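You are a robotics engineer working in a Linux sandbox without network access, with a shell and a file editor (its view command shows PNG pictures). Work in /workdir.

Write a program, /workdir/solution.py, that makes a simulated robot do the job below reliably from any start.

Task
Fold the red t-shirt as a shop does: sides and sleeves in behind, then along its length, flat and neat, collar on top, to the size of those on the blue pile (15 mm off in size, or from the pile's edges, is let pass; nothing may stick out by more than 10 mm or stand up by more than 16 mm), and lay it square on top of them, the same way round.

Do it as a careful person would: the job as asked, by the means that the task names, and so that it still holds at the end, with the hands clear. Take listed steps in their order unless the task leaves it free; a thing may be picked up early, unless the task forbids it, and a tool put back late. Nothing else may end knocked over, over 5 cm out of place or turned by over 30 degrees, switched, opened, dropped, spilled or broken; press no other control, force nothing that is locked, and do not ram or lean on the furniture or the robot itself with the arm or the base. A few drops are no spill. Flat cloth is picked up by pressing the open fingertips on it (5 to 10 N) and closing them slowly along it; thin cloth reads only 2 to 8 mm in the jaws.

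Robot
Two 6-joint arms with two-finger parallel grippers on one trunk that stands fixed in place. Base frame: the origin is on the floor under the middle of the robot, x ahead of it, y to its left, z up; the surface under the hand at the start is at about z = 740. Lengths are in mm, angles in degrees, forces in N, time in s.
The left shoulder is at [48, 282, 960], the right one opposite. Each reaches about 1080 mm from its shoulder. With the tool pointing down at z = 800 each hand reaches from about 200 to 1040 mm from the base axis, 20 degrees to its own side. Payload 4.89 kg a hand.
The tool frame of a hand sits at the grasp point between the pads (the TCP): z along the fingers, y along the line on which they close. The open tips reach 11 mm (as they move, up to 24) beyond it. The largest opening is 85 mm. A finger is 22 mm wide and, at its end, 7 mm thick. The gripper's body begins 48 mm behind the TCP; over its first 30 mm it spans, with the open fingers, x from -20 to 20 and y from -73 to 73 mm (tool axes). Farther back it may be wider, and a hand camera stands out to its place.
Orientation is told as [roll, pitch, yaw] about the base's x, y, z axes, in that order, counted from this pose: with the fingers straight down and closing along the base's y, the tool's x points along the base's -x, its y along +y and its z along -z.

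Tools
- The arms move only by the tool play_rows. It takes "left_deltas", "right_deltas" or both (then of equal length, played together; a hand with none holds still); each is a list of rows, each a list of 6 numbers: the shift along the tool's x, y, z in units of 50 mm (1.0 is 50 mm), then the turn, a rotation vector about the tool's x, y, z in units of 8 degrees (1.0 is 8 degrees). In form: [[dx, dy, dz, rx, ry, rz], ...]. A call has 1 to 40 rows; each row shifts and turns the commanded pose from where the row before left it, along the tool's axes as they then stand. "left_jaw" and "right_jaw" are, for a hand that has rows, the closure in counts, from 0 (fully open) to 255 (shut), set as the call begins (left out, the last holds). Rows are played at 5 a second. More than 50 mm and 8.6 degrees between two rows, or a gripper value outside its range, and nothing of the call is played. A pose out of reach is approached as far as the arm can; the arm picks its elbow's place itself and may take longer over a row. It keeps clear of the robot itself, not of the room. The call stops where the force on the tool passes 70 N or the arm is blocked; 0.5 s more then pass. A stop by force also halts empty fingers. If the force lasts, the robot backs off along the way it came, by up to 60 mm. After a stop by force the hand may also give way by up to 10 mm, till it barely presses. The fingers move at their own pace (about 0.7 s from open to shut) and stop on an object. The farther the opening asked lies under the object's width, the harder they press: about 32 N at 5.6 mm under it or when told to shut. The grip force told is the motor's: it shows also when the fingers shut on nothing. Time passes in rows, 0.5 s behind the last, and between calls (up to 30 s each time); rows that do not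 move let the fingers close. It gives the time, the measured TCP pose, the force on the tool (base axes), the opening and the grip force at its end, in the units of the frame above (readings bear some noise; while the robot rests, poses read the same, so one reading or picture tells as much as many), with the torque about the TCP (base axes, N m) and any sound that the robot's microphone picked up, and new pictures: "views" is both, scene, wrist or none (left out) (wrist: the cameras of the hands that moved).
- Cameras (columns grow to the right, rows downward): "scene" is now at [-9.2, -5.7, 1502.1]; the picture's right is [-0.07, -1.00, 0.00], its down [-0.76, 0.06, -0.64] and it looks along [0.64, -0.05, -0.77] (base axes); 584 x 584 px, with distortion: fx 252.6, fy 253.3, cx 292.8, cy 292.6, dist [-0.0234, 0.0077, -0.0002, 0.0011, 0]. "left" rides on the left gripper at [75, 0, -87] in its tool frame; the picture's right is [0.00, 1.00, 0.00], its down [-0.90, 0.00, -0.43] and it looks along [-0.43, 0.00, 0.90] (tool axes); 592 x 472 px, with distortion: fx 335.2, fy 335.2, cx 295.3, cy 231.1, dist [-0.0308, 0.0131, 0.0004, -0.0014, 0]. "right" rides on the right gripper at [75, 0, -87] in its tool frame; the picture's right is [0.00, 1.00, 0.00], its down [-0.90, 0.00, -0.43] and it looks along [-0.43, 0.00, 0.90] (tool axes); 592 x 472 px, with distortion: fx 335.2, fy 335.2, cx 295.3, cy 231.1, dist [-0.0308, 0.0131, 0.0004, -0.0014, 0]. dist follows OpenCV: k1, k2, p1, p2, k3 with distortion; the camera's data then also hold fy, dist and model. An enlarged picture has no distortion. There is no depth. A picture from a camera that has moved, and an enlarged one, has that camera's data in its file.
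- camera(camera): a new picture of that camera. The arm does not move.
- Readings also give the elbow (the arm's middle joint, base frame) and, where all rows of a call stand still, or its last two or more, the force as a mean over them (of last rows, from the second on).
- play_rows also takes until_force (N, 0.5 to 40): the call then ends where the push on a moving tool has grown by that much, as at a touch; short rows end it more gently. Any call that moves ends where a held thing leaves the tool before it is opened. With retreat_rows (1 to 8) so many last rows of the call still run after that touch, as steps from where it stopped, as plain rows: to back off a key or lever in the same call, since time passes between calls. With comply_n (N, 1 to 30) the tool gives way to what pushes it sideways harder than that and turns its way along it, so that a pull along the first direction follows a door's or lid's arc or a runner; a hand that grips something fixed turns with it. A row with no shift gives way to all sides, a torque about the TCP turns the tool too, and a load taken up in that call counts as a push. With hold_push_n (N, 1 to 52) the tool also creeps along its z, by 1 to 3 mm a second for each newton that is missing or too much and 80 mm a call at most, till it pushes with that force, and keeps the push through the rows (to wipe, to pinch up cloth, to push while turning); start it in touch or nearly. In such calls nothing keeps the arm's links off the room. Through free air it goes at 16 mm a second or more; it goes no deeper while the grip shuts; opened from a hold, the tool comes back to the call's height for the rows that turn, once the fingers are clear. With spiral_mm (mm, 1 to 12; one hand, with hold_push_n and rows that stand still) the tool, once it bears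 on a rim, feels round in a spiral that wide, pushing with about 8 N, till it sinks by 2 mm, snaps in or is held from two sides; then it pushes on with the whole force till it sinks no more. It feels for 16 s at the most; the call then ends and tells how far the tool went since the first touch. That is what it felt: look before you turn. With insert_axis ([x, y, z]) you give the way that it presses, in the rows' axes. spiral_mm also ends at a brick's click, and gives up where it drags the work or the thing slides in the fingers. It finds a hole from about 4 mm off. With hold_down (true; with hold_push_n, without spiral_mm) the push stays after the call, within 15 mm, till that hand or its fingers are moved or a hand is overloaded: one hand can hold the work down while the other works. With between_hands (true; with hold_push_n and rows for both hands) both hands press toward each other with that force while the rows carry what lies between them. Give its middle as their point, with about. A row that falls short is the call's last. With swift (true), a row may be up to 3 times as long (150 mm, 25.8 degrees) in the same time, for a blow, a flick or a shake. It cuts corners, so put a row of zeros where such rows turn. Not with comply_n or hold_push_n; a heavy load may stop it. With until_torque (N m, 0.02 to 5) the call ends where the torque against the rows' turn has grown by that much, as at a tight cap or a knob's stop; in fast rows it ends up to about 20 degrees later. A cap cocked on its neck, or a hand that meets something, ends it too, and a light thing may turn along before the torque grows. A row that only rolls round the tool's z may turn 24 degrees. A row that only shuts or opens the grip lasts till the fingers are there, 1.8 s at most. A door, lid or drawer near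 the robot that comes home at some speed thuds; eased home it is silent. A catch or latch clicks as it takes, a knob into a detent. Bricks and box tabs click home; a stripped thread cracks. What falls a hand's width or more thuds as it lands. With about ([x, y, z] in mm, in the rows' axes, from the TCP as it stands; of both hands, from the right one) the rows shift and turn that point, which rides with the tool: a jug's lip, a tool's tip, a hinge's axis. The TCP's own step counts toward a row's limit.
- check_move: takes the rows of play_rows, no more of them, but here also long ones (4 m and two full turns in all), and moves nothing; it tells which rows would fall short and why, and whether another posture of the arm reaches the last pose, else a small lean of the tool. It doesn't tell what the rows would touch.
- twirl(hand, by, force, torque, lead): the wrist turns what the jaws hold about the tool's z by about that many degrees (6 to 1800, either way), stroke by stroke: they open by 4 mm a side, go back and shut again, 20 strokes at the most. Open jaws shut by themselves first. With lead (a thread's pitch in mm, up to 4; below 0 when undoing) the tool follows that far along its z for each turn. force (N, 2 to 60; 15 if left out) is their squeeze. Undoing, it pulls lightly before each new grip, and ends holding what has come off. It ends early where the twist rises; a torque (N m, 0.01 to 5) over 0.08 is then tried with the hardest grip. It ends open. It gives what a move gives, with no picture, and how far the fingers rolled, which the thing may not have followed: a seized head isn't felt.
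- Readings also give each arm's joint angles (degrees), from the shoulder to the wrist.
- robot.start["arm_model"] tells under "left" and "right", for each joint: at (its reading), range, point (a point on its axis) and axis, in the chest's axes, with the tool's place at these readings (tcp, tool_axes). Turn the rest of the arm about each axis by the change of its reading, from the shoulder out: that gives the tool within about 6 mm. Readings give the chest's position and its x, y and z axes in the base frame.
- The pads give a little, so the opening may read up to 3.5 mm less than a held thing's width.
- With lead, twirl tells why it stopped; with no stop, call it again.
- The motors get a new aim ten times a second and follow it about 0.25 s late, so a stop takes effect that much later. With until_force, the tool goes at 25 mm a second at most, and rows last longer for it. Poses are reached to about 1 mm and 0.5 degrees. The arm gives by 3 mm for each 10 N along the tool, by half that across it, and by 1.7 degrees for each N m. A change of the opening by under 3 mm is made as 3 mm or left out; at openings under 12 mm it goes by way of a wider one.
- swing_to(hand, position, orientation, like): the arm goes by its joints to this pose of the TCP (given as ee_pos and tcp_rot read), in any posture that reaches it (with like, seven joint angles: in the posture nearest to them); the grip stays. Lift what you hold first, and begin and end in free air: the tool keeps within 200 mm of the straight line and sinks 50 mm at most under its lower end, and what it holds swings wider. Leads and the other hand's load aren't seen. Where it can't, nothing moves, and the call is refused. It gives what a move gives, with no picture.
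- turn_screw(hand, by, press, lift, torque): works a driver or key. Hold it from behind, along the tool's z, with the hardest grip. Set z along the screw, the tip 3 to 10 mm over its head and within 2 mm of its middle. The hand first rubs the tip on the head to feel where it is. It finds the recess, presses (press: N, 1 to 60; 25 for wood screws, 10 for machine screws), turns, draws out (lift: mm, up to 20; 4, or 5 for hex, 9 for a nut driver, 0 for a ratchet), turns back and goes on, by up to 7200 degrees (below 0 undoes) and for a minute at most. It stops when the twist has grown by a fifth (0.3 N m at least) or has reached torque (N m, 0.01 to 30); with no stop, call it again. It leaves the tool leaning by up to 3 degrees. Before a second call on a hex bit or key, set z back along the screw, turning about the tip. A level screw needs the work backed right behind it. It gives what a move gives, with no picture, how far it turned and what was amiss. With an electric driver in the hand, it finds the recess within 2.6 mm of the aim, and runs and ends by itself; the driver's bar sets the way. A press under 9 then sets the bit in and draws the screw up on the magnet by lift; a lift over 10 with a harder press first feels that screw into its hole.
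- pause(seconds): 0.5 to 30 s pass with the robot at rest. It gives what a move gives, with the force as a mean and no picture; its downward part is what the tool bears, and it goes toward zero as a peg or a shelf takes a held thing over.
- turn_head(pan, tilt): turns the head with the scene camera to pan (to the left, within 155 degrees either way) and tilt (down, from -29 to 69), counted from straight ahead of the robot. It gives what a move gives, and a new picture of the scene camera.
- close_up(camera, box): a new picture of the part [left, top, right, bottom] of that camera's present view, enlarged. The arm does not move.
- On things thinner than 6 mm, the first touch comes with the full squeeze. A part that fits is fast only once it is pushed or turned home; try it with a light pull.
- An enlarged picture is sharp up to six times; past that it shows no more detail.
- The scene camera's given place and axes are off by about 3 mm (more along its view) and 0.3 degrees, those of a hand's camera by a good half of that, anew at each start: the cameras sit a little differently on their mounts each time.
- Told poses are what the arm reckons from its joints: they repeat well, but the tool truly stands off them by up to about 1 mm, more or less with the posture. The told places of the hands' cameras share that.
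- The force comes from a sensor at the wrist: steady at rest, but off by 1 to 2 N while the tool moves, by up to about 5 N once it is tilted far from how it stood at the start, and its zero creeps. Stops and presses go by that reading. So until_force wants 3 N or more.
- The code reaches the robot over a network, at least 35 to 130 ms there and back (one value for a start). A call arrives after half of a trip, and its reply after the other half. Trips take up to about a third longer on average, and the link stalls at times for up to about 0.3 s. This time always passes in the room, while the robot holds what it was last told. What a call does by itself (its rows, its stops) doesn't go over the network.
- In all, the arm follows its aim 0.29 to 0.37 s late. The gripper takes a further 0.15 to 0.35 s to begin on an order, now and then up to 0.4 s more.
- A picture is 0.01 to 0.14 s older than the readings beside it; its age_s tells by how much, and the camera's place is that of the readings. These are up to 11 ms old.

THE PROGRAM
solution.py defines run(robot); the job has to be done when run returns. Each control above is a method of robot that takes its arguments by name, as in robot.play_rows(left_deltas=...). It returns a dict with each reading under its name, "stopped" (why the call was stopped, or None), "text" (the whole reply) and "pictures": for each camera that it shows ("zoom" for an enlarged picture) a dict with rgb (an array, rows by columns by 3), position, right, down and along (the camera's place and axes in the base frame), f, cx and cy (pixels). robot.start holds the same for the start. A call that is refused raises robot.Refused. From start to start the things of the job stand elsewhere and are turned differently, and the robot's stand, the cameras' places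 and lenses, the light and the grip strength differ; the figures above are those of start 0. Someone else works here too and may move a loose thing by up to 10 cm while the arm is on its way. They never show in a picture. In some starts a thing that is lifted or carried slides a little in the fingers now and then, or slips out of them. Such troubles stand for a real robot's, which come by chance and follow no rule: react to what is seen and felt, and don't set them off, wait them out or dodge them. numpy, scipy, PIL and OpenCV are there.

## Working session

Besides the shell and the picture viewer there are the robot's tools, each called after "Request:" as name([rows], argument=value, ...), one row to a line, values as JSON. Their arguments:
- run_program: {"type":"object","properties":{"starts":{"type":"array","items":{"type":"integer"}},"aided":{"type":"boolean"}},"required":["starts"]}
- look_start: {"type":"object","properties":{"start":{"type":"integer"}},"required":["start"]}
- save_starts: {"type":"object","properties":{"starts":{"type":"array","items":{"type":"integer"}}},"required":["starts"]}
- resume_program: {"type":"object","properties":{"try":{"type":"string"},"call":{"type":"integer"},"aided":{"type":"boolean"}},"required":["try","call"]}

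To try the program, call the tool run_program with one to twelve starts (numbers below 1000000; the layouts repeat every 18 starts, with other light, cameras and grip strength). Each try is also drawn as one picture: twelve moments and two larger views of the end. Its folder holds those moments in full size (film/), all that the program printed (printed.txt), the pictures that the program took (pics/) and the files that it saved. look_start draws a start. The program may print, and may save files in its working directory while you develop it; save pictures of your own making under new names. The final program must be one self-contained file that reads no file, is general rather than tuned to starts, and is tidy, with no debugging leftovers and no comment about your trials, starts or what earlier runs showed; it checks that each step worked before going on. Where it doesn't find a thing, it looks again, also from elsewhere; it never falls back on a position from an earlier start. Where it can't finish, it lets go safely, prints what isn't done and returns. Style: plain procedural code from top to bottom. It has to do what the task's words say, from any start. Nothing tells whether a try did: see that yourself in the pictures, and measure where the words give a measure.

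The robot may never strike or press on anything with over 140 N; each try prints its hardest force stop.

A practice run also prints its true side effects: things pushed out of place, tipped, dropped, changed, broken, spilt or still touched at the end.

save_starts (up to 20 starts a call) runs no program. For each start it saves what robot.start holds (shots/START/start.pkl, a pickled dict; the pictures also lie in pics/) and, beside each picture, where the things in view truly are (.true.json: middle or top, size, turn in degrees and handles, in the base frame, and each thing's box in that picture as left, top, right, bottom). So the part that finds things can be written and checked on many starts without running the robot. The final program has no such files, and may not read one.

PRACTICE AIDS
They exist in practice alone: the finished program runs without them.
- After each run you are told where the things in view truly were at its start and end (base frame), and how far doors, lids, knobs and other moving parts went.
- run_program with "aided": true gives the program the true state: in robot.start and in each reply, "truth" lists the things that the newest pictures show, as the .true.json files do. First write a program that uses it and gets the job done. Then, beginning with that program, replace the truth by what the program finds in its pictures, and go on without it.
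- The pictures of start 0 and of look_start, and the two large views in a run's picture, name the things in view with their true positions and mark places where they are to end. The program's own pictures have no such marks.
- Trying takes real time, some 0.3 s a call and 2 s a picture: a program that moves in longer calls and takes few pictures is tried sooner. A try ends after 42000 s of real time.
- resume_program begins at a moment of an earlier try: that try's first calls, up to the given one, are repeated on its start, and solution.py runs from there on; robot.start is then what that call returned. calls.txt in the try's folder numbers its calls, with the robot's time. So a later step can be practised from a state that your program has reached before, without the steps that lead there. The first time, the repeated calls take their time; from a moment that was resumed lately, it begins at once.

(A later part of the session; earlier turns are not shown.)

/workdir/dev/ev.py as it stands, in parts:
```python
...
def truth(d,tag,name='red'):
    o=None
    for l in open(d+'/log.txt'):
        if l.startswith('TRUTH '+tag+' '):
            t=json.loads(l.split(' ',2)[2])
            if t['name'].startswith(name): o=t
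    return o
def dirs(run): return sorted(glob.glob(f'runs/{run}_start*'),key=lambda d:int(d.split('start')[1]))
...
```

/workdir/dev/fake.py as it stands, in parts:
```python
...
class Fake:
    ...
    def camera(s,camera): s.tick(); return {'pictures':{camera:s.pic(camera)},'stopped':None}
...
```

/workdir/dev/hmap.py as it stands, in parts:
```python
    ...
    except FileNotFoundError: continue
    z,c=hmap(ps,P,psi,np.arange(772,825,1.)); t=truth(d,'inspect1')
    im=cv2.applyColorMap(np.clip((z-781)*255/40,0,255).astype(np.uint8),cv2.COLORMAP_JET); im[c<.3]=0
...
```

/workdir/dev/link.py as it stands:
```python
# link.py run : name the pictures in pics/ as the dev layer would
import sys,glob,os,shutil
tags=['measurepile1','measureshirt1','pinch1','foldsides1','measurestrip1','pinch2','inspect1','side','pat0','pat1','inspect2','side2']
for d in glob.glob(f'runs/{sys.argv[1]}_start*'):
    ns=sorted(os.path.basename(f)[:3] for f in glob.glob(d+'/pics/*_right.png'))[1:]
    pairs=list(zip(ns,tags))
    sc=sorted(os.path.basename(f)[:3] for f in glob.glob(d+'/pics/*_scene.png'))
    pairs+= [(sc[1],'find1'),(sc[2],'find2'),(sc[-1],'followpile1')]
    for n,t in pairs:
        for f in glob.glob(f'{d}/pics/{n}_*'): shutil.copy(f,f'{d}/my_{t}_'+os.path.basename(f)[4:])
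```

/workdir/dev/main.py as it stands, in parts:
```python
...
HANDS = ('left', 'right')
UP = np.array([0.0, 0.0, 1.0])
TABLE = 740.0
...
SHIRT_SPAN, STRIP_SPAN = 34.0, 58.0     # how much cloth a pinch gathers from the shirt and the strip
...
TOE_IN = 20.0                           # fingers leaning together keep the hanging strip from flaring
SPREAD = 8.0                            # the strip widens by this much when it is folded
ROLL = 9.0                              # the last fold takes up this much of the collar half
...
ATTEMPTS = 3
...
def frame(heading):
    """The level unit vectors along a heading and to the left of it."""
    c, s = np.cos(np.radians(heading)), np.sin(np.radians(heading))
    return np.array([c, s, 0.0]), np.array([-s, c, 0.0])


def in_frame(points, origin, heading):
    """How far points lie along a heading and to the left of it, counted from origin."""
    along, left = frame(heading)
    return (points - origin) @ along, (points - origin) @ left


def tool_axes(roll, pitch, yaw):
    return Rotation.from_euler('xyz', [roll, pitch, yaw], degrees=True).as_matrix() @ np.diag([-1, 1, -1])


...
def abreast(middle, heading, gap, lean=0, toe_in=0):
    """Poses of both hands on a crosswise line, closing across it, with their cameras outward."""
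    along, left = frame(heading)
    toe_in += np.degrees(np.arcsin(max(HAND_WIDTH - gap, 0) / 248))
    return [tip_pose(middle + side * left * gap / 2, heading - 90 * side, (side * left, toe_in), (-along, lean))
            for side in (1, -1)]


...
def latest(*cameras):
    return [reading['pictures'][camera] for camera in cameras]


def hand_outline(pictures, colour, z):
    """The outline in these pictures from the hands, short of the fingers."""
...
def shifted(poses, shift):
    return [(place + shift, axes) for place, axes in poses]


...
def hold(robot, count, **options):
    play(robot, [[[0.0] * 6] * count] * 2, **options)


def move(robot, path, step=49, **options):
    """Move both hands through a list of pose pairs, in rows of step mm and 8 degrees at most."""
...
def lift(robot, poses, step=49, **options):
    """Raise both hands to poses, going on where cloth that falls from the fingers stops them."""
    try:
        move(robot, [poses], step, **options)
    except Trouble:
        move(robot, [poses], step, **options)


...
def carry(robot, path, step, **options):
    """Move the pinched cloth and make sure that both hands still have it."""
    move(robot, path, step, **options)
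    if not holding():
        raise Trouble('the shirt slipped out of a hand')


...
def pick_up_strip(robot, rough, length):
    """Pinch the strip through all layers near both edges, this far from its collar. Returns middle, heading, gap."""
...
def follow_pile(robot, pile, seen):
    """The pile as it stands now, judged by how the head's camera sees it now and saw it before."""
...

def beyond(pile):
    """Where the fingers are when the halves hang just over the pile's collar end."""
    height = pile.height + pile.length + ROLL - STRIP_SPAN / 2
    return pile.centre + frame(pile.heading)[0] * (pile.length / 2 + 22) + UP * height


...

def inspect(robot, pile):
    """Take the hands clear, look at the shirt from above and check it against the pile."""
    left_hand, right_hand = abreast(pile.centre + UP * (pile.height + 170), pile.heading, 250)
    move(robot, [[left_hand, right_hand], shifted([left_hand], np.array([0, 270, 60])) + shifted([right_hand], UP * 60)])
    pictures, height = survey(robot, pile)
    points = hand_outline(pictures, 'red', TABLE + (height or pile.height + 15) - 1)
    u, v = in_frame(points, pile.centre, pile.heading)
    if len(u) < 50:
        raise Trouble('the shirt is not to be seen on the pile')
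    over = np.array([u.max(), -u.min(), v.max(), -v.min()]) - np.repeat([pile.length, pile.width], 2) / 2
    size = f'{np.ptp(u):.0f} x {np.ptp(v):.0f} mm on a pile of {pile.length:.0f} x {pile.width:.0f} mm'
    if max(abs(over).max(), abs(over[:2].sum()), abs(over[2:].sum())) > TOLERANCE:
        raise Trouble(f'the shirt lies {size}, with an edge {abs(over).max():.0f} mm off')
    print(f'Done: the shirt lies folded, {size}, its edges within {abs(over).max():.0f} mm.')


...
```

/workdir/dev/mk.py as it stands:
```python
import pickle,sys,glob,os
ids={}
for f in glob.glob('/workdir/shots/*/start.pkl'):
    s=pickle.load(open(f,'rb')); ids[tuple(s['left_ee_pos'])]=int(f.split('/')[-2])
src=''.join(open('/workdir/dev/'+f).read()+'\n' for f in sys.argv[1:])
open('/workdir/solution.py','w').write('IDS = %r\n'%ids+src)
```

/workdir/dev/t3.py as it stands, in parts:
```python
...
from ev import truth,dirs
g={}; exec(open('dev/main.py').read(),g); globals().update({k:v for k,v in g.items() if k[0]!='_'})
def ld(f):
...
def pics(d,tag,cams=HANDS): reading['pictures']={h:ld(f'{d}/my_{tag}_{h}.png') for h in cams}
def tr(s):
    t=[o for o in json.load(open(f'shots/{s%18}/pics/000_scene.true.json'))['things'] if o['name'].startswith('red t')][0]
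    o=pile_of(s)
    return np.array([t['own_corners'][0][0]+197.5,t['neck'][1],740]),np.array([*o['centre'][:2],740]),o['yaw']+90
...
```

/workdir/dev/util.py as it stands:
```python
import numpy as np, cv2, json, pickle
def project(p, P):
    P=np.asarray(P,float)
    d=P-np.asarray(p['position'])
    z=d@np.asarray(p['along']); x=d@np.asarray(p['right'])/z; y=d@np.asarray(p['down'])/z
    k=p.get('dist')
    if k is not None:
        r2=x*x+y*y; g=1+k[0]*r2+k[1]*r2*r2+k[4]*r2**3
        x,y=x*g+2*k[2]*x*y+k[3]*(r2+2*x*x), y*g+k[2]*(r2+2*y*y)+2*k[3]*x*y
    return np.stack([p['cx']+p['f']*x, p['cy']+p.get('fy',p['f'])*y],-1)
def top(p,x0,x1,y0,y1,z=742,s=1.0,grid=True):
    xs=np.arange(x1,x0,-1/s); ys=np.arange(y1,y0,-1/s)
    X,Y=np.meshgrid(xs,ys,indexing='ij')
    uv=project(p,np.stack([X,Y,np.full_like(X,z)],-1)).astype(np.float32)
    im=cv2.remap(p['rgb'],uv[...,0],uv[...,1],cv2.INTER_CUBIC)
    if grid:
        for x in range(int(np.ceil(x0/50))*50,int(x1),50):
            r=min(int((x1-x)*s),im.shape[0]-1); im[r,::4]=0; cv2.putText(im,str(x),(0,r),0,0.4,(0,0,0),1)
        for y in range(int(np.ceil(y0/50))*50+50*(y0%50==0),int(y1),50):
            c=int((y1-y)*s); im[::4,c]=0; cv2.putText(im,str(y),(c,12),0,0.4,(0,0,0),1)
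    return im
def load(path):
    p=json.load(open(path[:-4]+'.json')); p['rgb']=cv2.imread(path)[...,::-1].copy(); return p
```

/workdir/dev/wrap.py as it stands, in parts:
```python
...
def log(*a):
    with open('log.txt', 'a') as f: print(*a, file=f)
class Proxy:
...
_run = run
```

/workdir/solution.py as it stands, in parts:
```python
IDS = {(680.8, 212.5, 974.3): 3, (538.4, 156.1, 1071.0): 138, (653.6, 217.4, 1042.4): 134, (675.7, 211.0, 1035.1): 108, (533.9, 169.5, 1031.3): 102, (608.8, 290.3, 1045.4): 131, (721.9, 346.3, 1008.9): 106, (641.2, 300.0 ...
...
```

View /workdir/dev/t.png

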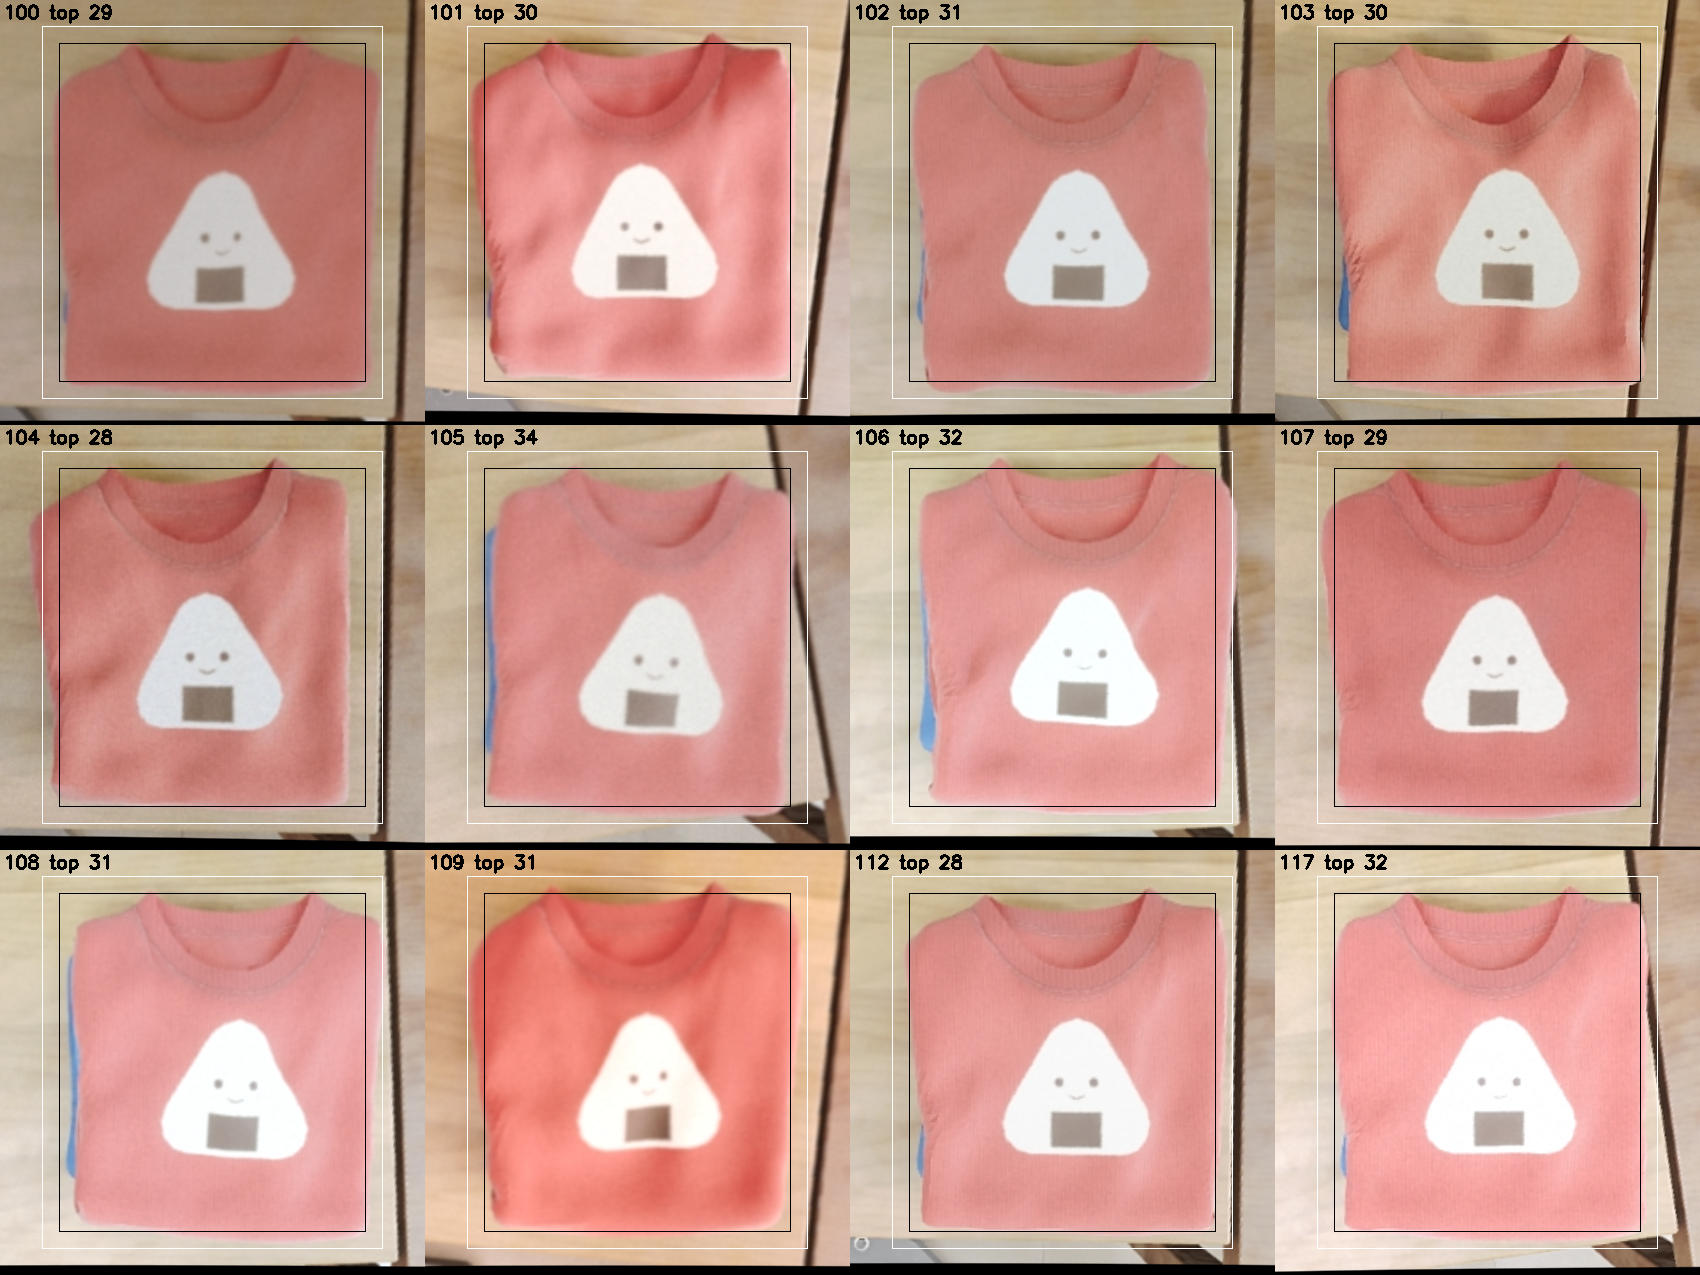

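```bash
cd /workdir; cat > dev/t23.py <<'E'
from t3 import *
import re
def sides(u,v,at,w=8):
    k=abs(u-at)<w
    if k.sum()<4 or v[k].max()<50 or v[k].min()>-50: return np.nan,np.nan
    return np.median(v[k&(v>v[k].max()-6)]),np.median(v[k&(v<v[k].min()+6)])
E=[]
for run in sys.argv[1:]:
  for d in dirs(run):
    s=int(d.split('start')[1]); C,P,psi=tr(s); L=open(d+'/log.txt').read().split('\n')
    try:
        last=max(int(f.split('strip')[1][0]) for f in glob.glob(d+'/my_measurestrip*left.png'))
        r=[l for l in L if l.startswith('RESULT pick_up_strip')][0]; x=[float(a) for a in re.findall(r'-?\d+\.?\d*',r)]; mid=np.array(x[:3]); h=x[3]
        t0=truth(d,'measurestrip%d'%last); n0=in_frame(np.array(t0['neck']),mid,h); h0=in_frame(np.mean(t0['own_corners'][:2],0),mid,h)
        pics(d,'measurestrip%d'%last); u,v=in_frame(hand_outline(latest(*HANDS),'red',746),mid,h); so=[np.mean(sides(u,v,a)) for a in (-150,0,150)]
        l=[l for l in L if l.startswith('foldontopile')][0]; a=[np.array(eval(z)) for z in re.findall(r'\[[^\]]*\]',l)]
        tl,trr=a[0]+24*tool_axes(*a[1])[:,2],a[3]+24*tool_axes(*a[4])[:,2]; m=(tl+trr)/2; op=re.findall(r' o(\d+\.\d)',l)
        t1=truth(d,'followpile1'); n1=in_frame(np.array(t1['neck']),m,psi); h1=in_frame(np.mean(t1['own_corners'][:2],0),m,psi)
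        tag='survey3' if run>='013' else 'inspect1'; t2=truth(d,tag); n2=in_frame(np.array(t2['neck']),P,psi); h2=in_frame(np.mean(t2['own_corners'][:2],0),P,psi)
        pics(d,tag,['right']); u,v=in_frame(hand_outline(latest('right'),'red',799),P,psi); o=[np.mean(sides(u,v,a)) for a in (-75,55)]
        hv=in_frame(m,P,psi)[1]
        print(run,s,'strip off %4.1f %4.1f %4.1f neck %5.1f hem %5.1f | hands %4.1f dz %4.1f'%(*so,n0[1],h0[1],hv,tl[2]-trr[2]),*op,'hang dneck %5.1f dhem %5.1f | end dneck %5.1f dhem %5.1f | fold %5.1f collar %5.1f'%(n1[1]-n0[1],h1[1]-h0[1],n2[1]-n0[1],h2[1]-h0[1],*o))
        E.append([so[2],n0[1],hv,n1[1]-n0[1],h1[1]-h0[1],n2[1]-n0[1],*o])
    except (IndexError,TypeError,FileNotFoundError,ValueError) as e: pass
E=np.array(E); E=E[~np.isnan(E).any(1)]; print(E.mean(0).round(1),E.std(0).round(1),np.corrcoef(E.T).round(2),sep='\n')
E
python3 dev/t23.py 010 011 013
```

```text
010 124 strip off  0.4  nan  1.2 neck   0.3 hem   4.9 | hands -1.9 dz  0.5 7.6 6.8 hang dneck   2.5 dhem   4.6 | end dneck  -7.5 dhem   1.7 | fold  -2.5 collar  -3.8
010 125 strip off -0.4  nan  1.2 neck  -0.1 hem   7.5 | hands -0.2 dz  2.0 7.2 7.2 hang dneck -10.6 dhem  -1.1 | end dneck -10.5 dhem  -2.6 | fold   3.7 collar  -3.0
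010 126 strip off  nan  nan  nan neck 186.0 hem -158.9 | hands -1.1 dz  0.4 7.7 7.3 hang dneck -191.2 dhem 167.5 | end dneck -186.9 dhem 165.6 | fold   0.3 collar  -1.2
010 127 strip off -0.7  nan  0.1 neck  -4.4 hem   8.0 | hands -0.5 dz  0.0 6.8 6.8 hang dneck  -8.9 dhem   2.5 | end dneck  -1.2 dhem  15.4 | fold   2.6 collar   6.4
010 128 strip off  0.8  nan  1.5 neck  -0.1 hem   4.4 | hands -1.4 dz  3.2 6.4 6.4 hang dneck   6.6 dhem  -2.7 | end dneck   3.9 dhem   5.6 | fold   1.5 collar   1.5
010 129 strip off  0.4  nan  1.6 neck  -7.0 hem   6.0 | hands -1.5 dz  0.9 6.8 6.8 hang dneck   1.6 dhem  -5.8 | end dneck  -5.6 dhem  -5.8 | fold  -3.1 collar  -2.6
010 130 strip off -0.6  nan  1.3 neck  -0.1 hem   8.2 | hands  1.6 dz -0.2 6.7 5.9 hang dneck  -8.9 dhem  -4.1 | end dneck  -5.6 dhem -12.3 | fold   0.3 collar  -1.2
010 131 strip off  0.1  nan  1.6 neck  -3.7 hem   2.8 | hands  0.0 dz  2.1 7.2 6.7 hang dneck   4.6 dhem  -3.3 | end dneck  -4.3 dhem  -6.3 | fold   1.5 collar   1.8
010 132 strip off  0.2  nan  2.4 neck  -4.3 hem   7.8 | hands -2.2 dz -1.8 7.2 7.2 hang dneck   4.9 dhem  -1.0 | end dneck  -1.5 dhem -10.3 | fold  -3.6 collar  -8.4
010 133 strip off  1.3  nan  2.1 neck  -3.6 hem   4.2 | hands -4.7 dz -2.1 7.2 7.2 hang dneck  -4.0 dhem  -1.7 | end dneck   3.1 dhem   1.7 | fold  -0.8 collar  -0.4
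010 135 strip off  0.5  nan  2.1 neck  -0.6 hem   2.8 | hands -0.2 dz -0.7 6.8 7.2 hang dneck   1.2 dhem  -2.5 | end dneck   5.3 dhem  -0.5 | fold  -3.8 collar   3.5
011 124 strip off  0.6  nan  2.4 neck   1.9 hem   4.1 | hands -1.6 dz  0.3 6.8 7.2 hang dneck  -4.3 dhem  -4.6 | end dneck  -8.2 dhem  -5.4 | fold  -2.4 collar  -2.5
011 125 strip off -0.2  nan  2.2 neck   6.2 hem   3.0 | hands -0.0 dz -0.1 7.2 7.2 hang dneck -15.9 dhem  -6.5 | end dneck  -9.8 dhem   2.5 | fold   3.4 collar   2.5
011 126 strip off  0.7  nan  2.1 neck   2.7 hem   4.2 | hands -0.8 dz -1.9 7.3 7.3 hang dneck -10.1 dhem  -8.7 | end dneck  -2.5 dhem  -0.7 | fold   0.2 collar   3.6
011 127 strip off  0.3  nan  1.9 neck   4.4 hem   4.4 | hands  0.6 dz  1.3 6.8 6.8 hang dneck  -8.0 dhem  -3.6 | end dneck  -5.9 dhem   0.4 | fold   3.7 collar   1.6
011 128 strip off  0.5  nan  1.5 neck  -3.2 hem   4.6 | hands -1.6 dz -2.7 7.2 6.0 hang dneck  -9.1 dhem   4.8 | end dneck  -2.2 dhem   6.0 | fold   1.6 collar  -1.7
011 129 strip off  0.5  nan  1.9 neck  -0.2 hem   5.3 | hands -1.7 dz -0.5 7.2 6.0 hang dneck -10.3 dhem   9.7 | end dneck  -9.3 dhem   9.1 | fold  -1.2 collar  -9.2
011 130 strip off  0.1  nan  1.8 neck   0.1 hem   7.4 | hands  1.0 dz  0.1 6.4 8.4 hang dneck  -8.5 dhem  -0.4 | end dneck  -2.8 dhem   0.8 | fold  -0.3 collar  -4.2
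011 131 strip off  1.1  nan  1.0 neck  -5.3 hem   5.7 | hands  0.5 dz  0.7 7.2 6.7 hang dneck   1.8 dhem   7.8 | end dneck   0.3 dhem   5.8 | fold  -0.0 collar   2.4
011 132 strip off  0.8  nan  0.8 neck  -1.5 hem   7.6 | hands -2.8 dz  1.5 7.2 6.9 hang dneck  -0.3 dhem   1.9 | end dneck  -2.2 dhem   0.8 | fold  -2.9 collar  -2.6
011 133 strip off  0.6  nan  2.0 neck   1.8 hem   5.1 | hands -5.4 dz  0.1 7.2 6.7 hang dneck  -8.3 dhem   4.2 | end dneck -12.2 dhem  -3.1 | fold  -2.1 collar  -8.1
011 134 strip off  1.2  nan  2.9 neck  -0.8 hem   7.5 | hands -4.7 dz  2.7 7.2 6.8 hang dneck   5.9 dhem   3.9 | end dneck  -3.0 dhem   1.9 | fold  -4.8 collar  -5.2
013 100 strip off  0.4  nan  1.0 neck  -1.8 hem   3.7 | hands -0.6 dz  1.2 7.2 7.2 hang dneck  -1.2 dhem   4.6 | end dneck  -1.4 dhem   7.0 | fold  -2.4 collar  -1.7
013 101 strip off  0.8  nan  2.6 neck  -0.3 hem   5.2 | hands -2.6 dz -0.4 7.2 6.4 hang dneck  -3.6 dhem  -3.3 | end dneck   0.9 dhem  -1.0 | fold  -1.5 collar   3.9
013 102 strip off -1.2  nan -2.4 neck  -9.2 hem   7.2 | hands -2.0 dz  2.1 7.8 7.0 hang dneck   9.4 dhem   4.9 | end dneck   5.0 dhem   8.4 | fold  -2.1 collar   2.6
013 103 strip off  1.0  nan  0.6 neck  -8.4 hem  11.9 | hands -0.1 dz  1.1 6.7 6.4 hang dneck   3.9 dhem  -8.0 | end dneck   5.7 dhem -11.6 | fold  -3.7 collar   3.0
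013 104 strip off -0.4  nan  1.4 neck   0.2 hem   2.1 | hands  0.7 dz  0.6 6.8 6.8 hang dneck  -6.2 dhem  10.9 | end dneck   6.2 dhem  13.6 | fold   8.2 collar  14.7
013 105 strip off -0.1  nan  1.2 neck  -2.9 hem   2.6 | hands  1.6 dz  1.4 6.3 6.9 hang dneck   1.5 dhem  -4.3 | end dneck -12.5 dhem  -2.9 | fold   0.9 collar  -2.6
013 106 strip off  0.6  nan  0.6 neck  -5.4 hem   8.7 | hands -5.8 dz  2.6 7.2 6.9 hang dneck   8.1 dhem   3.1 | end dneck  -4.6 dhem   5.2 | fold  -7.9 collar  -8.1
013 107 strip off  0.5  nan  1.1 neck   1.1 hem   6.3 | hands -1.1 dz -2.7 7.2 7.2 hang dneck  -4.7 dhem  13.2 | end dneck  -0.7 dhem  14.0 | fold  -0.2 collar   2.9
013 108 strip off  nan  nan  nan neck 185.9 hem -157.9 | hands -2.7 dz -0.4 6.7 6.4 hang dneck -193.7 dhem 173.1 | end dneck -198.7 dhem 164.6 | fold  -4.5 collar  -7.7
013 109 strip off -0.1  nan  1.3 neck  -5.0 hem   9.9 | hands  1.1 dz -1.1 6.7 6.1 hang dneck  -7.6 dhem  -3.8 | end dneck   2.8 dhem  -1.5 | fold   1.0 collar   2.4
013 112 strip off  0.2  nan  1.3 neck   2.1 hem   6.3 | hands -2.1 dz  0.4 6.8 6.8 hang dneck  -8.3 dhem  -5.4 | end dneck  -6.7 dhem  -7.6 | fold  -2.8 collar  -1.3
013 117 strip off -0.4  nan  1.2 neck   0.6 hem   3.4 | hands -1.2 dz  2.1 6.8 7.2 hang dneck   0.6 dhem   1.7 | end dneck  -2.9 dhem  -0.6 | fold  -3.1 collar  -1.8
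[ 1.4 -1.4 -1.2 -2.7  0.2 -2.8 -0.7 -0.5]
[0.9 3.5 1.9 6.5 5.5 5.2 3.1 4.8]
[[ 1.    0.57 -0.1  -0.32 -0.26 -0.27  0.02 -0.2 ]
 [ 0.57  1.    0.07 -0.61 -0.07 -0.45  0.32  0.01]
 [-0.1   0.07  1.   -0.29 -0.21  0.07  0.6   0.49]
 [-0.32 -0.61 -0.29  1.    0.08  0.37 -0.55 -0.14]
 [-0.26 -0.07 -0.21  0.08  1.    0.12  0.06 -0.02]
 [-0.27 -0.45  0.07  0.37  0.12  1.    0.02  0.6 ]
 [ 0.02  0.32  0.6  -0.55  0.06  0.02  1.    0.62]
 [-0.2   0.01  0.49 -0.14 -0.02  0.6   0.62  1.  ]]
```

```bash
cd /workdir; cat > dev/t24.py <<'E'
from t3 import *
for run in sys.argv[1:]:
  for d in dirs(run):
    s=int(d.split('start')[1]); C,P,psi=tr(s); t=truth(d,'followpile1')
    if not t: continue
    f=lambda p:'(%4.0f %4.0f %3.0f)'%(in_frame(np.array(p),P,psi)[0]-99.5,in_frame(np.array(p),P,psi)[1],p[2]-781)
    print(run,s,'hem',*map(f,t['own_corners'][:2]),'sleeves',*map(f,t['own_corners'][2:]),'neck',f(t['neck']),'top',t['top_z']-781)
E
python3 dev/t24.py 013; python3 dev/link.py 013 >/dev/null 2>&1; ls runs/013_start104/film runs/013_start104/my* | head -60
```

```text
013 100 hem (  10   31  23) (   6  -16  33) sleeves ( -20   -4  59) (  22  -12  73) neck (  31   -4  17) top 210.0
013 101 hem (   6   26  16) (   2  -28  29) sleeves ( -16  -13  53) (  -6  -13  73) neck (  27   -6  15) top 206.0
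013 102 hem (  10   31  26) ( -11  -11  32) sleeves (  -7   -3  55) (  41  -36  79) neck (  40   -2  10) top 203.0
013 103 hem (   2   29  25) (   4  -21  30) sleeves (   1    0  62) (  19  -14  74) neck (  39   -4  20) top 211.0
013 104 hem (  13   49   9) (  -8  -22  26) sleeves ( -12   -8  55) (  16  -17  65) neck (  36   -5  10) top 201.0
013 105 hem (  -8   13  23) ( -20  -13  36) sleeves ( -18  -14  62) (  42   -7  74) neck (  40    0  19) top 208.0
013 106 hem (  20   32  29) (  -9  -20  40) sleeves ( -12   15  60) (  19  -25  73) neck (  33   -3  15) top 209.0
013 107 hem (  10   50  11) (  13  -14  33) sleeves ( -12   -2  55) (   9   -9  69) neck (  41   -5  15) top 207.0
013 108 hem ( -12   28  21) (  14   -3  33) sleeves (   0   12  60) (  29  -11  68) neck (  31  -10  17) top 209.0
013 109 hem (  14   38  17) (  14  -24  23) sleeves (  -1    6  50) (  25  -11  69) neck (  48  -11  14) top 206.0
013 112 hem (  -1   15  15) (  -6  -18  27) sleeves (  -6   11  54) (  17  -25  69) neck (  31   -8  12) top 204.0
013 117 hem (   8   28  22) (  -1  -20  32) sleeves ( -23   -8  56) (  21  -18  74) neck (  37   -0  16) top 209.0
runs/013_start104/my_find1_scene.json
runs/013_start104/my_find1_scene.png
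runs/013_start104/my_find2_scene.json
runs/013_start104/my_find2_scene.png
runs/013_start104/my_foldsides1_left.json
runs/013_start104/my_foldsides1_left.png
runs/013_start104/my_foldsides1_right.json
runs/013_start104/my_foldsides1_right.png
runs/013_start104/my_followpile1_left.json
runs/013_start104/my_followpile1_left.png
runs/013_start104/my_followpile1_right.json
runs/013_start104/my_followpile1_right.png
runs/013_start104/my_followpile1_scene.json
runs/013_start104/my_followpile1_scene.png
runs/013_start104/my_inspect1_left.json
runs/013_start104/my_inspect1_left.png
runs/013_start104/my_inspect1_right.json
runs/013_start104/my_inspect1_right.png
runs/013_start104/my_measurepile1_left.json
runs/013_start104/my_measurepile1_left.png
runs/013_start104/my_measurepile1_right.json
runs/013_start104/my_measurepile1_right.png
runs/013_start104/my_measurepile1_scene.json
runs/013_start104/my_measurepile1_scene.png
runs/013_start104/my_measureshirt1_left.json
runs/013_start104/my_measureshirt1_left.png
runs/013_start104/my_measureshirt1_right.json
runs/013_start104/my_measureshirt1_right.png
runs/013_start104/my_measureshirt1_scene.json
runs/013_start104/my_measureshirt1_scene.png
runs/013_start104/my_measurestrip1_left.json
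runs/013_start104/my_measurestrip1_left.png
runs/013_start104/my_measurestrip1_right.json
runs/013_start104/my_measurestrip1_right.png
runs/013_start104/my_pat0_left.json
runs/013_start104/my_pat0_left.png
runs/013_start104/my_pat0_right.json
runs/013_start104/my_pat0_right.png
runs/013_start104/my_pat0_scene.json
runs/013_start104/my_pat0_scene.png
runs/013_start104/my_pinch1_left.json
runs/013_start104/my_pinch1_left.png
runs/013_start104/my_pinch1_right.json
runs/013_start104/my_pinch1_right.png
runs/013_start104/my_pinch2_left.json
runs/013_start104/my_pinch2_left.png
runs/013_start104/my_pinch2_right.json
runs/013_start104/my_pinch2_right.png
runs/013_start104/my_side_left.json
runs/013_start104/my_side_left.png
runs/013_start104/my_side_right.json
runs/013_start104/my_side_right.png
runs/013_start104/my_side_scene.json
runs/013_start104/my_side_scene.png
runs/013_start104/my_survey1_left.json
runs/013_start104/my_survey1_left.png
runs/013_start104/my_survey1_right.json
runs/013_start104/my_survey1_right.png
runs/013_start104/my_survey1_scene.json
runs/013_start104/my_survey1_scene.png
```

View /workdir/runs/013_start104/film.png

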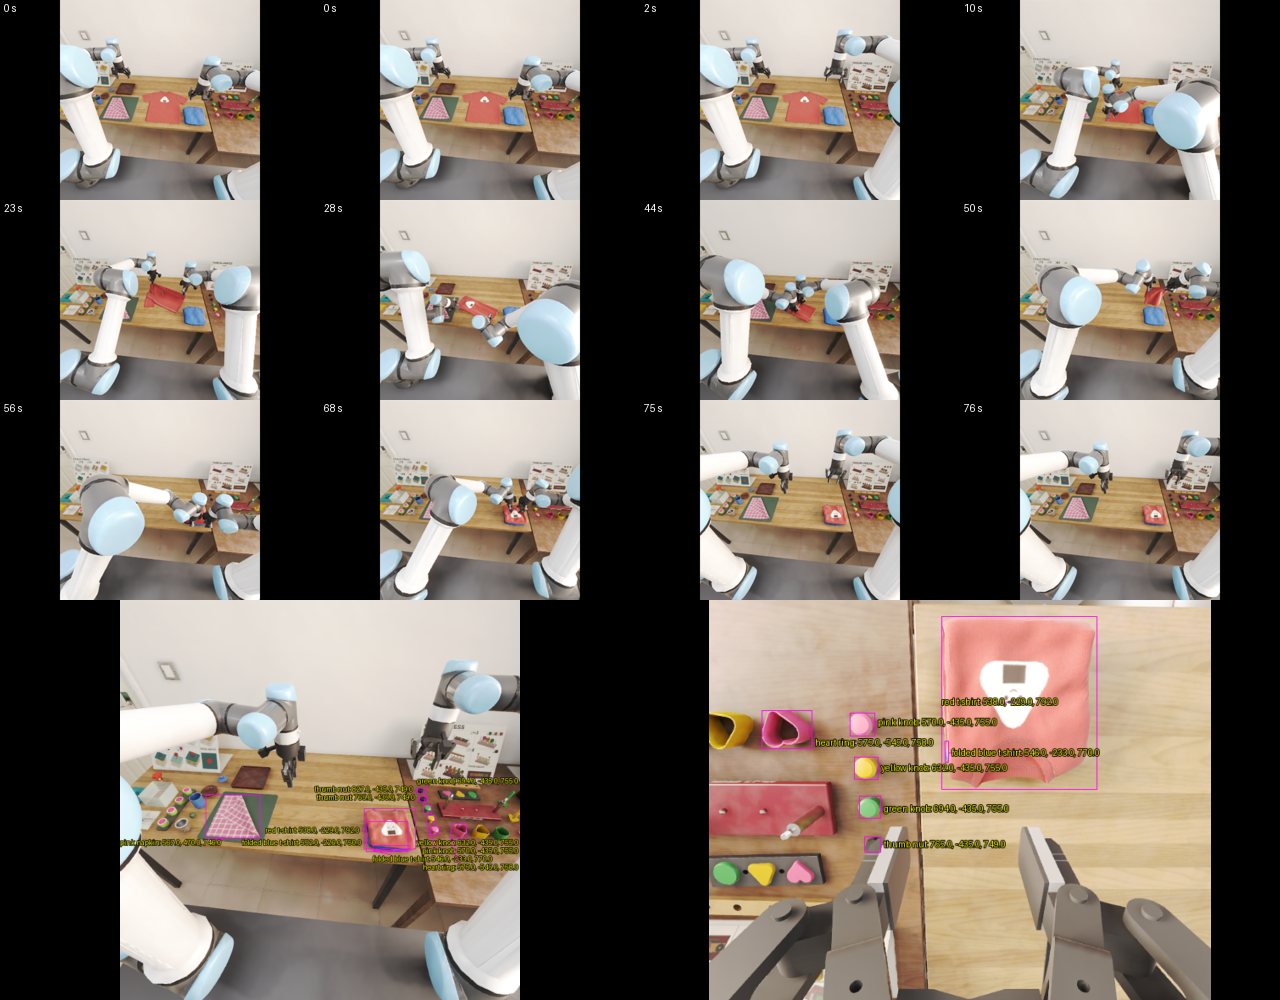

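```bash
cd /workdir; cat dev/link.py | head -20; find runs/013_* -type l -delete; sed -i "s/t=truth(d,'inspect1')/t=truth(d,sys.argv[2].rsplit('_',1)[0])/" dev/hmap.py; python3 dev/hmap.py 013 survey3_right survey4_right; grep patflat runs/013_start105/log.txt | cut -c1-290 | sed 's/stopped in.*measured one/STOP/'
```

```text
# link.py run : name the pictures in pics/ as the dev layer would
import sys,glob,os,shutil
tags=['measurepile1','measureshirt1','pinch1','foldsides1','measurestrip1','pinch2','inspect1','side','pat0','pat1','inspect2','side2']
for d in glob.glob(f'runs/{sys.argv[1]}_start*'):
    ns=sorted(os.path.basename(f)[:3] for f in glob.glob(d+'/pics/*_right.png'))[1:]
    pairs=list(zip(ns,tags))
    sc=sorted(os.path.basename(f)[:3] for f in glob.glob(d+'/pics/*_scene.png'))
    pairs+= [(sc[1],'find1'),(sc[2],'find2'),(sc[-1],'followpile1')]
    for n,t in pairs:
        for f in glob.glob(f'{d}/pics/{n}_*'): shutil.copy(f,f'{d}/my_{t}_'+os.path.basename(f)[4:])
patflat        t=64.3 real=1744 stop=None l [471.1, -209.0, 818.4] [-0.1, -2.8, -99.9] F[0.3, 0.0, 0.2] o50.5 | r [446.5, -348.4, 817.9] [0.1, -2.9, 80.0] F[0.0, 0.1, 0.5] o49.5
patflat        t=65.5 real=1814 stop=None l [471.7, -210.0, 808.9] [0.0, -2.8, -99.9] F[-0.1, 1.7, 9.6] o50.8 | r [446.6, -348.4, 809.0] [0.1, -3.0, 80.0] F[-0.4, -0.3, 7.7] o50.2
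patflat        t=66.6 real=1863 stop=None l [470.1, -208.9, 866.9] [-0.1, -2.7, -99.9] F[0.3, 0.2, -0.8] o50.5 | r [445.7, -348.7, 869.7] [0.0, -2.9, 79.9] F[0.2, 0.4, 0.2] o49.5
patflat        t=68.2 real=1892 stop=None l [521.9, -218.9, 818.5] [0.1, -3.2, -100.4] F[0.0, -0.3, 0.0] o50.5 | r [497.0, -358.2, 817.8] [0.1, -2.9, 80.0] F[0.9, -0.3, 0.7] o49.5
patflat        t=69.4 real=1972 stop=None l [522.2, -219.2, 808.4] [0.1, -3.4, -100.5] F[-0.6, 0.7, 9.6] o50.8 | r [497.0, -357.6, 810.0] [0.0, -3.0, 80.0] F[0.4, 0.9, 4.1] o49.5
patflat        t=70.4 real=2036 stop=None l [520.7, -218.3, 867.4] [0.0, -2.9, -99.8] F[-0.2, -0.3, -0.5] o50.5 | r [496.5, -357.7, 870.7] [0.0, -2.9, 79.9] F[0.5, -0.1, 0.0] o49.5
patflat        t=71.9 real=2067 stop=None l [535.8, -255.7, 817.5] [0.1, -17.0, -100.3] F[-1.4, -0.7, -0.7] o50.5 | r [523.3, -326.8, 817.5] [-0.1, -17.6, 80.1] F[-0.4, -0.1, 1.2] o49.5
patflat        t=74.5 real=2241 stop=None l [535.8, -259.9, 809.6] [0.2, -16.9, -100.3] F[-1.1, 4.2, 12.3] o50.2 | r [523.8, -326.0, 812.2] [-0.2, -17.5, 80.1] F[-1.2, -1.6, 4.6] o50.2
patflat        t=75.7 real=2290 stop=STOP l [534.4, -255.4, 863.4] [-0.1, -17.5, -99.7] F[-1.2, -0.5, -1.3] o49.2 | r [521.9, -326.3, 868.8] [0.2, -17.4, 79.9] F[-1.5, -0.1, -0.2] o49.5
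patflat        t=76.5 real=2292 stop=None l [535.6, -255.4, 870.5] [-0.2, -17.5, -99.7] F[-1.6, -0.5, -1.9] o49.2 | r [522.1, -328.1, 870.9] [0.3, -17.4, 79.9] F[-0.4, -0.6, -0.2] o49.5
```

View /workdir/dev/t.png

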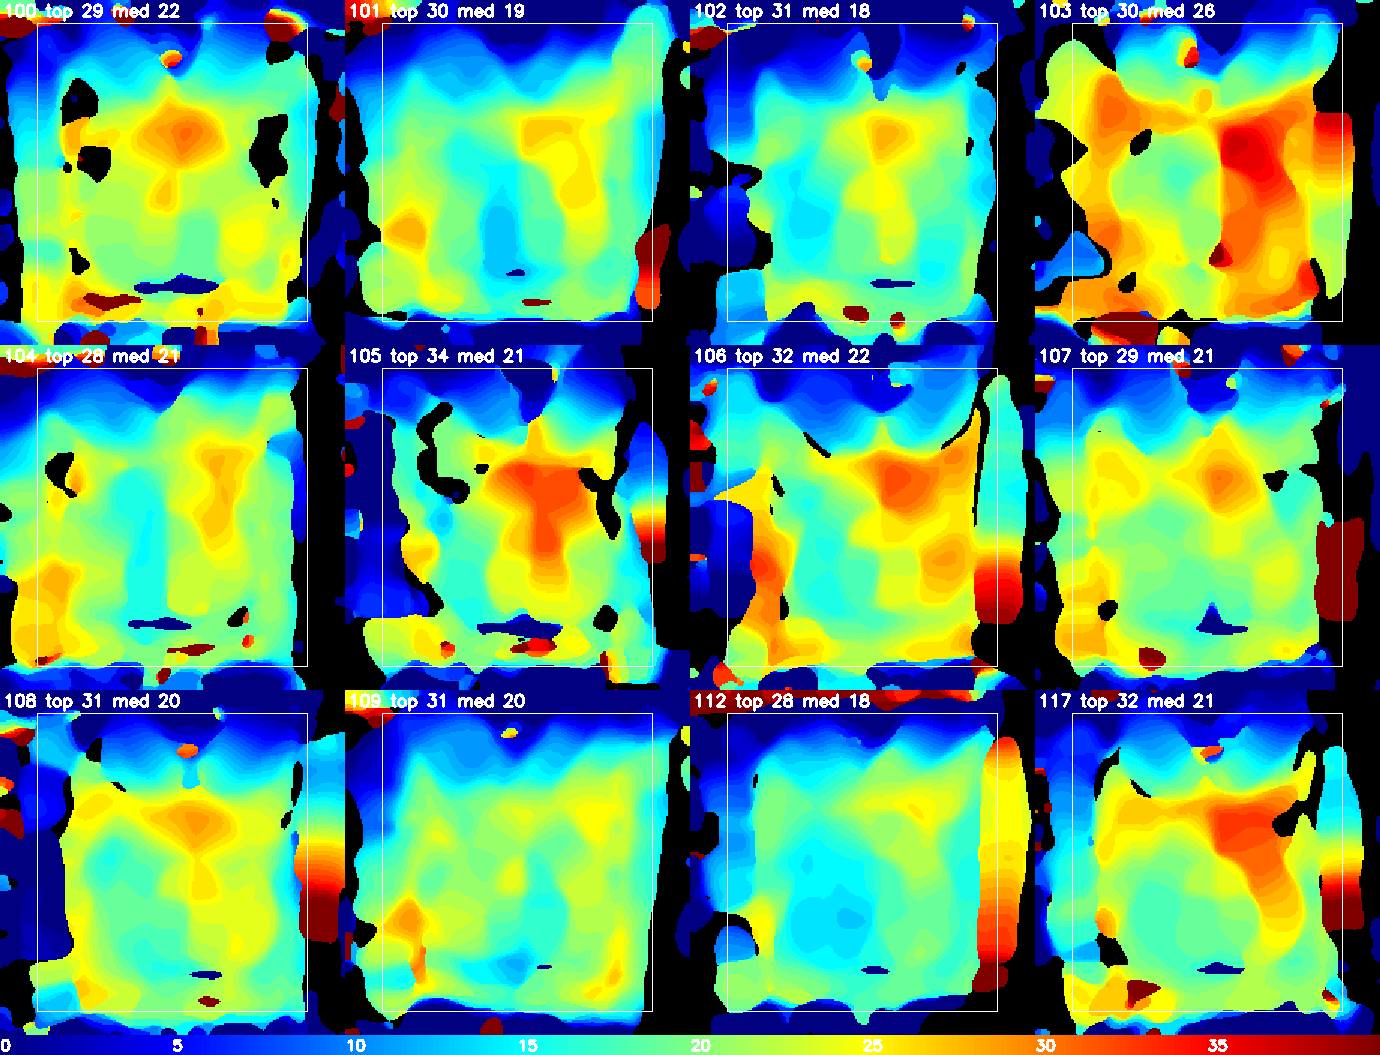

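```bash
cd /workdir; cp dev/main.py dev/main_013.py; python3 - <<'E'
s=open('dev/main.py').read()
def rep(a,b,n=1):
    global s
    assert s.count(a)==n,(a,s.count(a)); s=s.replace(a,b)
def between(a,b,new):
    global s
    i=s.index(a); j=s.index(b,i); s=s[:i]+new+s[j:]
rep('SPREAD = 8.0  ','SPREAD = 11.0 ')
between('def beyond','def inspect','''def over_pile(pile, gap, ahead, height, lean, toe_in=0):
    """Poses of both hands abreast, this far ahead of the pile's near edge and over its top."""
    middle = pile.centre + frame(pile.heading)[0] * (ahead - pile.length / 2) + UP * (pile.height + height)
    return abreast(middle, pile.heading, gap, lean, toe_in)


def trail(pile, gap):
    """The way that trails the hanging halves onto a pile from its collar end, collar half on top."""
    length, loop = pile.length, STRIP_SPAN / 2
    way = ((length + 22, length + ROLL - loop, 25, 1), (length + 11, length - 14 - loop, 25, 1),
           (length - 39, length - 39 - loop, 25, 1), (length * 0.42, length * 0.4, 19, 0.7), (loop + 9, 32, 15, 0.2))
    return [over_pile(pile, gap, ahead, height, lean, TOE_IN * part) for ahead, height, lean, part in way]


def off_centre(pile):
    """How far to the left of the pile's middle line the hands' pictures show the shirt, at fold and collar."""
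    u, v = in_frame(hand_outline(latest(*HANDS), 'red', TABLE + pile.height + 12), pile.centre, pile.heading)
    bands = [v[abs(u - part * pile.length) < 15] for part in (-0.25, 0.25)]
    if min(len(band) and np.ptp(band) for band in bands) < pile.width * 0.7:
        return 0, 0
    return [np.percentile(band, [10, 90]).mean() for band in bands]


def fold_onto_pile(robot, strip, pile, seen):
    """Fold the strip along its length and lay it on the pile. Returns the pile as it stands."""
    middle, heading, gap = pick_up_strip(robot, strip, max(pile.length, strip.length / 2) + ROLL)

    # Lift till the halves hang back to back, and bring them to the pile's collar end from the left.
    along, left = frame(pile.heading)
    start = middle + UP * (pile.length + 11)
    end = pile.centre + along * (pile.length / 2 + 22) + left * 190 + UP * (pile.height + pile.length - 20)
    path = [abreast(start + (end - start) * part, heading + (pile.heading - heading) * part, gap, 25 * part, TOE_IN)
            for part in np.linspace(0.1, 1, 9)]
    carry(robot, path + trail(pile, gap)[:1], 35)
    pile = aim = follow_pile(robot, pile, seen)

    # Trail them on. Where they land off centre, take them up again and aim that much the other way.
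    for attempt in range(ATTEMPTS):
        carry(robot, trail(aim, gap), 25, views='wrist')
        fold, collar = off_centre(pile)
        if max(abs(fold), abs(collar)) < 4.5 or attempt == ATTEMPTS - 1:
            break
        carry(robot, trail(aim, gap)[::-1], 25)
        aim = aim._replace(centre=aim.centre - frame(pile.heading)[1] * (fold + collar) / 2,
                           heading=aim.heading - np.degrees((collar - fold) / pile.length))

    # Set the fold down, open, and stroke the loop that was in the fingers toward the near edge.
    loop = STRIP_SPAN / 2
    carry(robot, [over_pile(aim, gap, loop - 3, 16, 14)], 25)
    hold(robot, 1, opening=26)
    move(robot, [over_pile(aim, gap, loop - 6, 25, 14), over_pile(aim, gap, -15, 25, 5)], 15)
    lift(robot, over_pile(aim, gap, -15, 70, 3))
    return pile


def pat_flat(robot, pile):
    """Pat the shirt down where its layers are thickest: over the sleeves and along both edges."""
    for ahead, apart in ((0.68, 0.38), (0.58, 0.78), (0.32, 0.78)):
        poses = over_pile(pile, apart * pile.width, ahead * pile.length, 11, 0, 3)
        move(robot, [shifted(poses, UP * 55), poses], opening=50)
        hold(robot, 3, hold_push_n=12)
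        lift(robot, shifted(poses, UP * 55))


''')
open('dev/main.py','w').write(s)
E
cat > dev/v14.py <<'E'
# lays: 1 = one forced re-lay with correction, 2 = a plain repeat first; pats
PATS = dict(a=((.68,.38,50),(.58,.78,50),(.32,.78,50),(.52,.25,50)), b=((.62,.22,16),(.58,.78,50),(.32,.78,50),(.45,.3,16)), c=((.62,.22,0),(.58,.78,30),(.32,.78,30),(.62,.45,0)))
VAR = {s: (1 + i % 2, 'abc'[i % 3]) for i, s in enumerate((104, 106, 108, 109, 110, 111, 113, 114, 129, 133, 134, 135))}
_height_of = height_of
def height_of(box, pictures):
    z = _height_of(box, pictures); log('HEIGHT', z); return z if not FAKE else 36
_off = off_centre
class Big(float):
    def __abs__(s): return 99
def off_centre(pile):
    global N
    f, c = _off(pile); N += 1; log('OFF %.1f %.1f' % (f, c))
    if N > LAYS: return 0, 0
    return (Big(f), Big(c)) if N == LAYS else (Big(0), Big(0))
def pat_flat(robot, pile):
    robot.tag = 'pat0'; robot.camera(camera='scene'); robot.tag = None
    for k, (ahead, apart, o) in enumerate(PATS[PAT]):
        poses = over_pile(pile, apart * pile.width, ahead * pile.length, 11, 0, 3)
        move(robot, [shifted(poses, UP * 55), poses], opening=o)
        hold(robot, 3, hold_push_n=12)
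        lift(robot, shifted(poses, UP * 55))
        robot.tag = 'pat%d' % (k + 1); robot.camera(camera='left'); robot.tag = None
def run(robot):
    global LAYS, PAT, N, FAKE
    FAKE = type(robot).__name__ == 'Fake'; N = 0
    sid = IDS[tuple(robot.start['left_ee_pos'])]
    LAYS, PAT = VAR.get(sid, (1, 'a'))
    log('variant', sid, str(VAR.get(sid)).replace(' ', ''))
    _run(Proxy(robot))
E
sed -i "s/robot.tag = 'pat0'; robot.camera(camera='scene')/robot.tag = 'pat0'; robot.camera(camera='left')/" dev/v14.py
python3 dev/mk.py main.py wrap.py v14.py; python3 dev/fake.py 104 106 107 135 2>&1 | cut -c1-200
```

```text
Not done: the shirt does not lie folded square on the pile, as the shirt lies 212 x 197 mm on a pile of 198 x 179 mm, with an edge 9 mm off
104 calls 53 time 76 []
Not done: the shirt does not lie folded square on the pile, as the shirt lies 210 x 197 mm on a pile of 199 x 179 mm, with an edge 9 mm off
106 calls 55 time 84 []
Not done: the shirt does not lie folded square on the pile, as the shirt lies 210 x 197 mm on a pile of 199 x 179 mm, with an edge 9 mm off
107 calls 53 time 76 []
Not done: the shirt does not lie folded square on the pile, as the shirt is not to be seen on the pile
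135 calls 56 time 85 []
```

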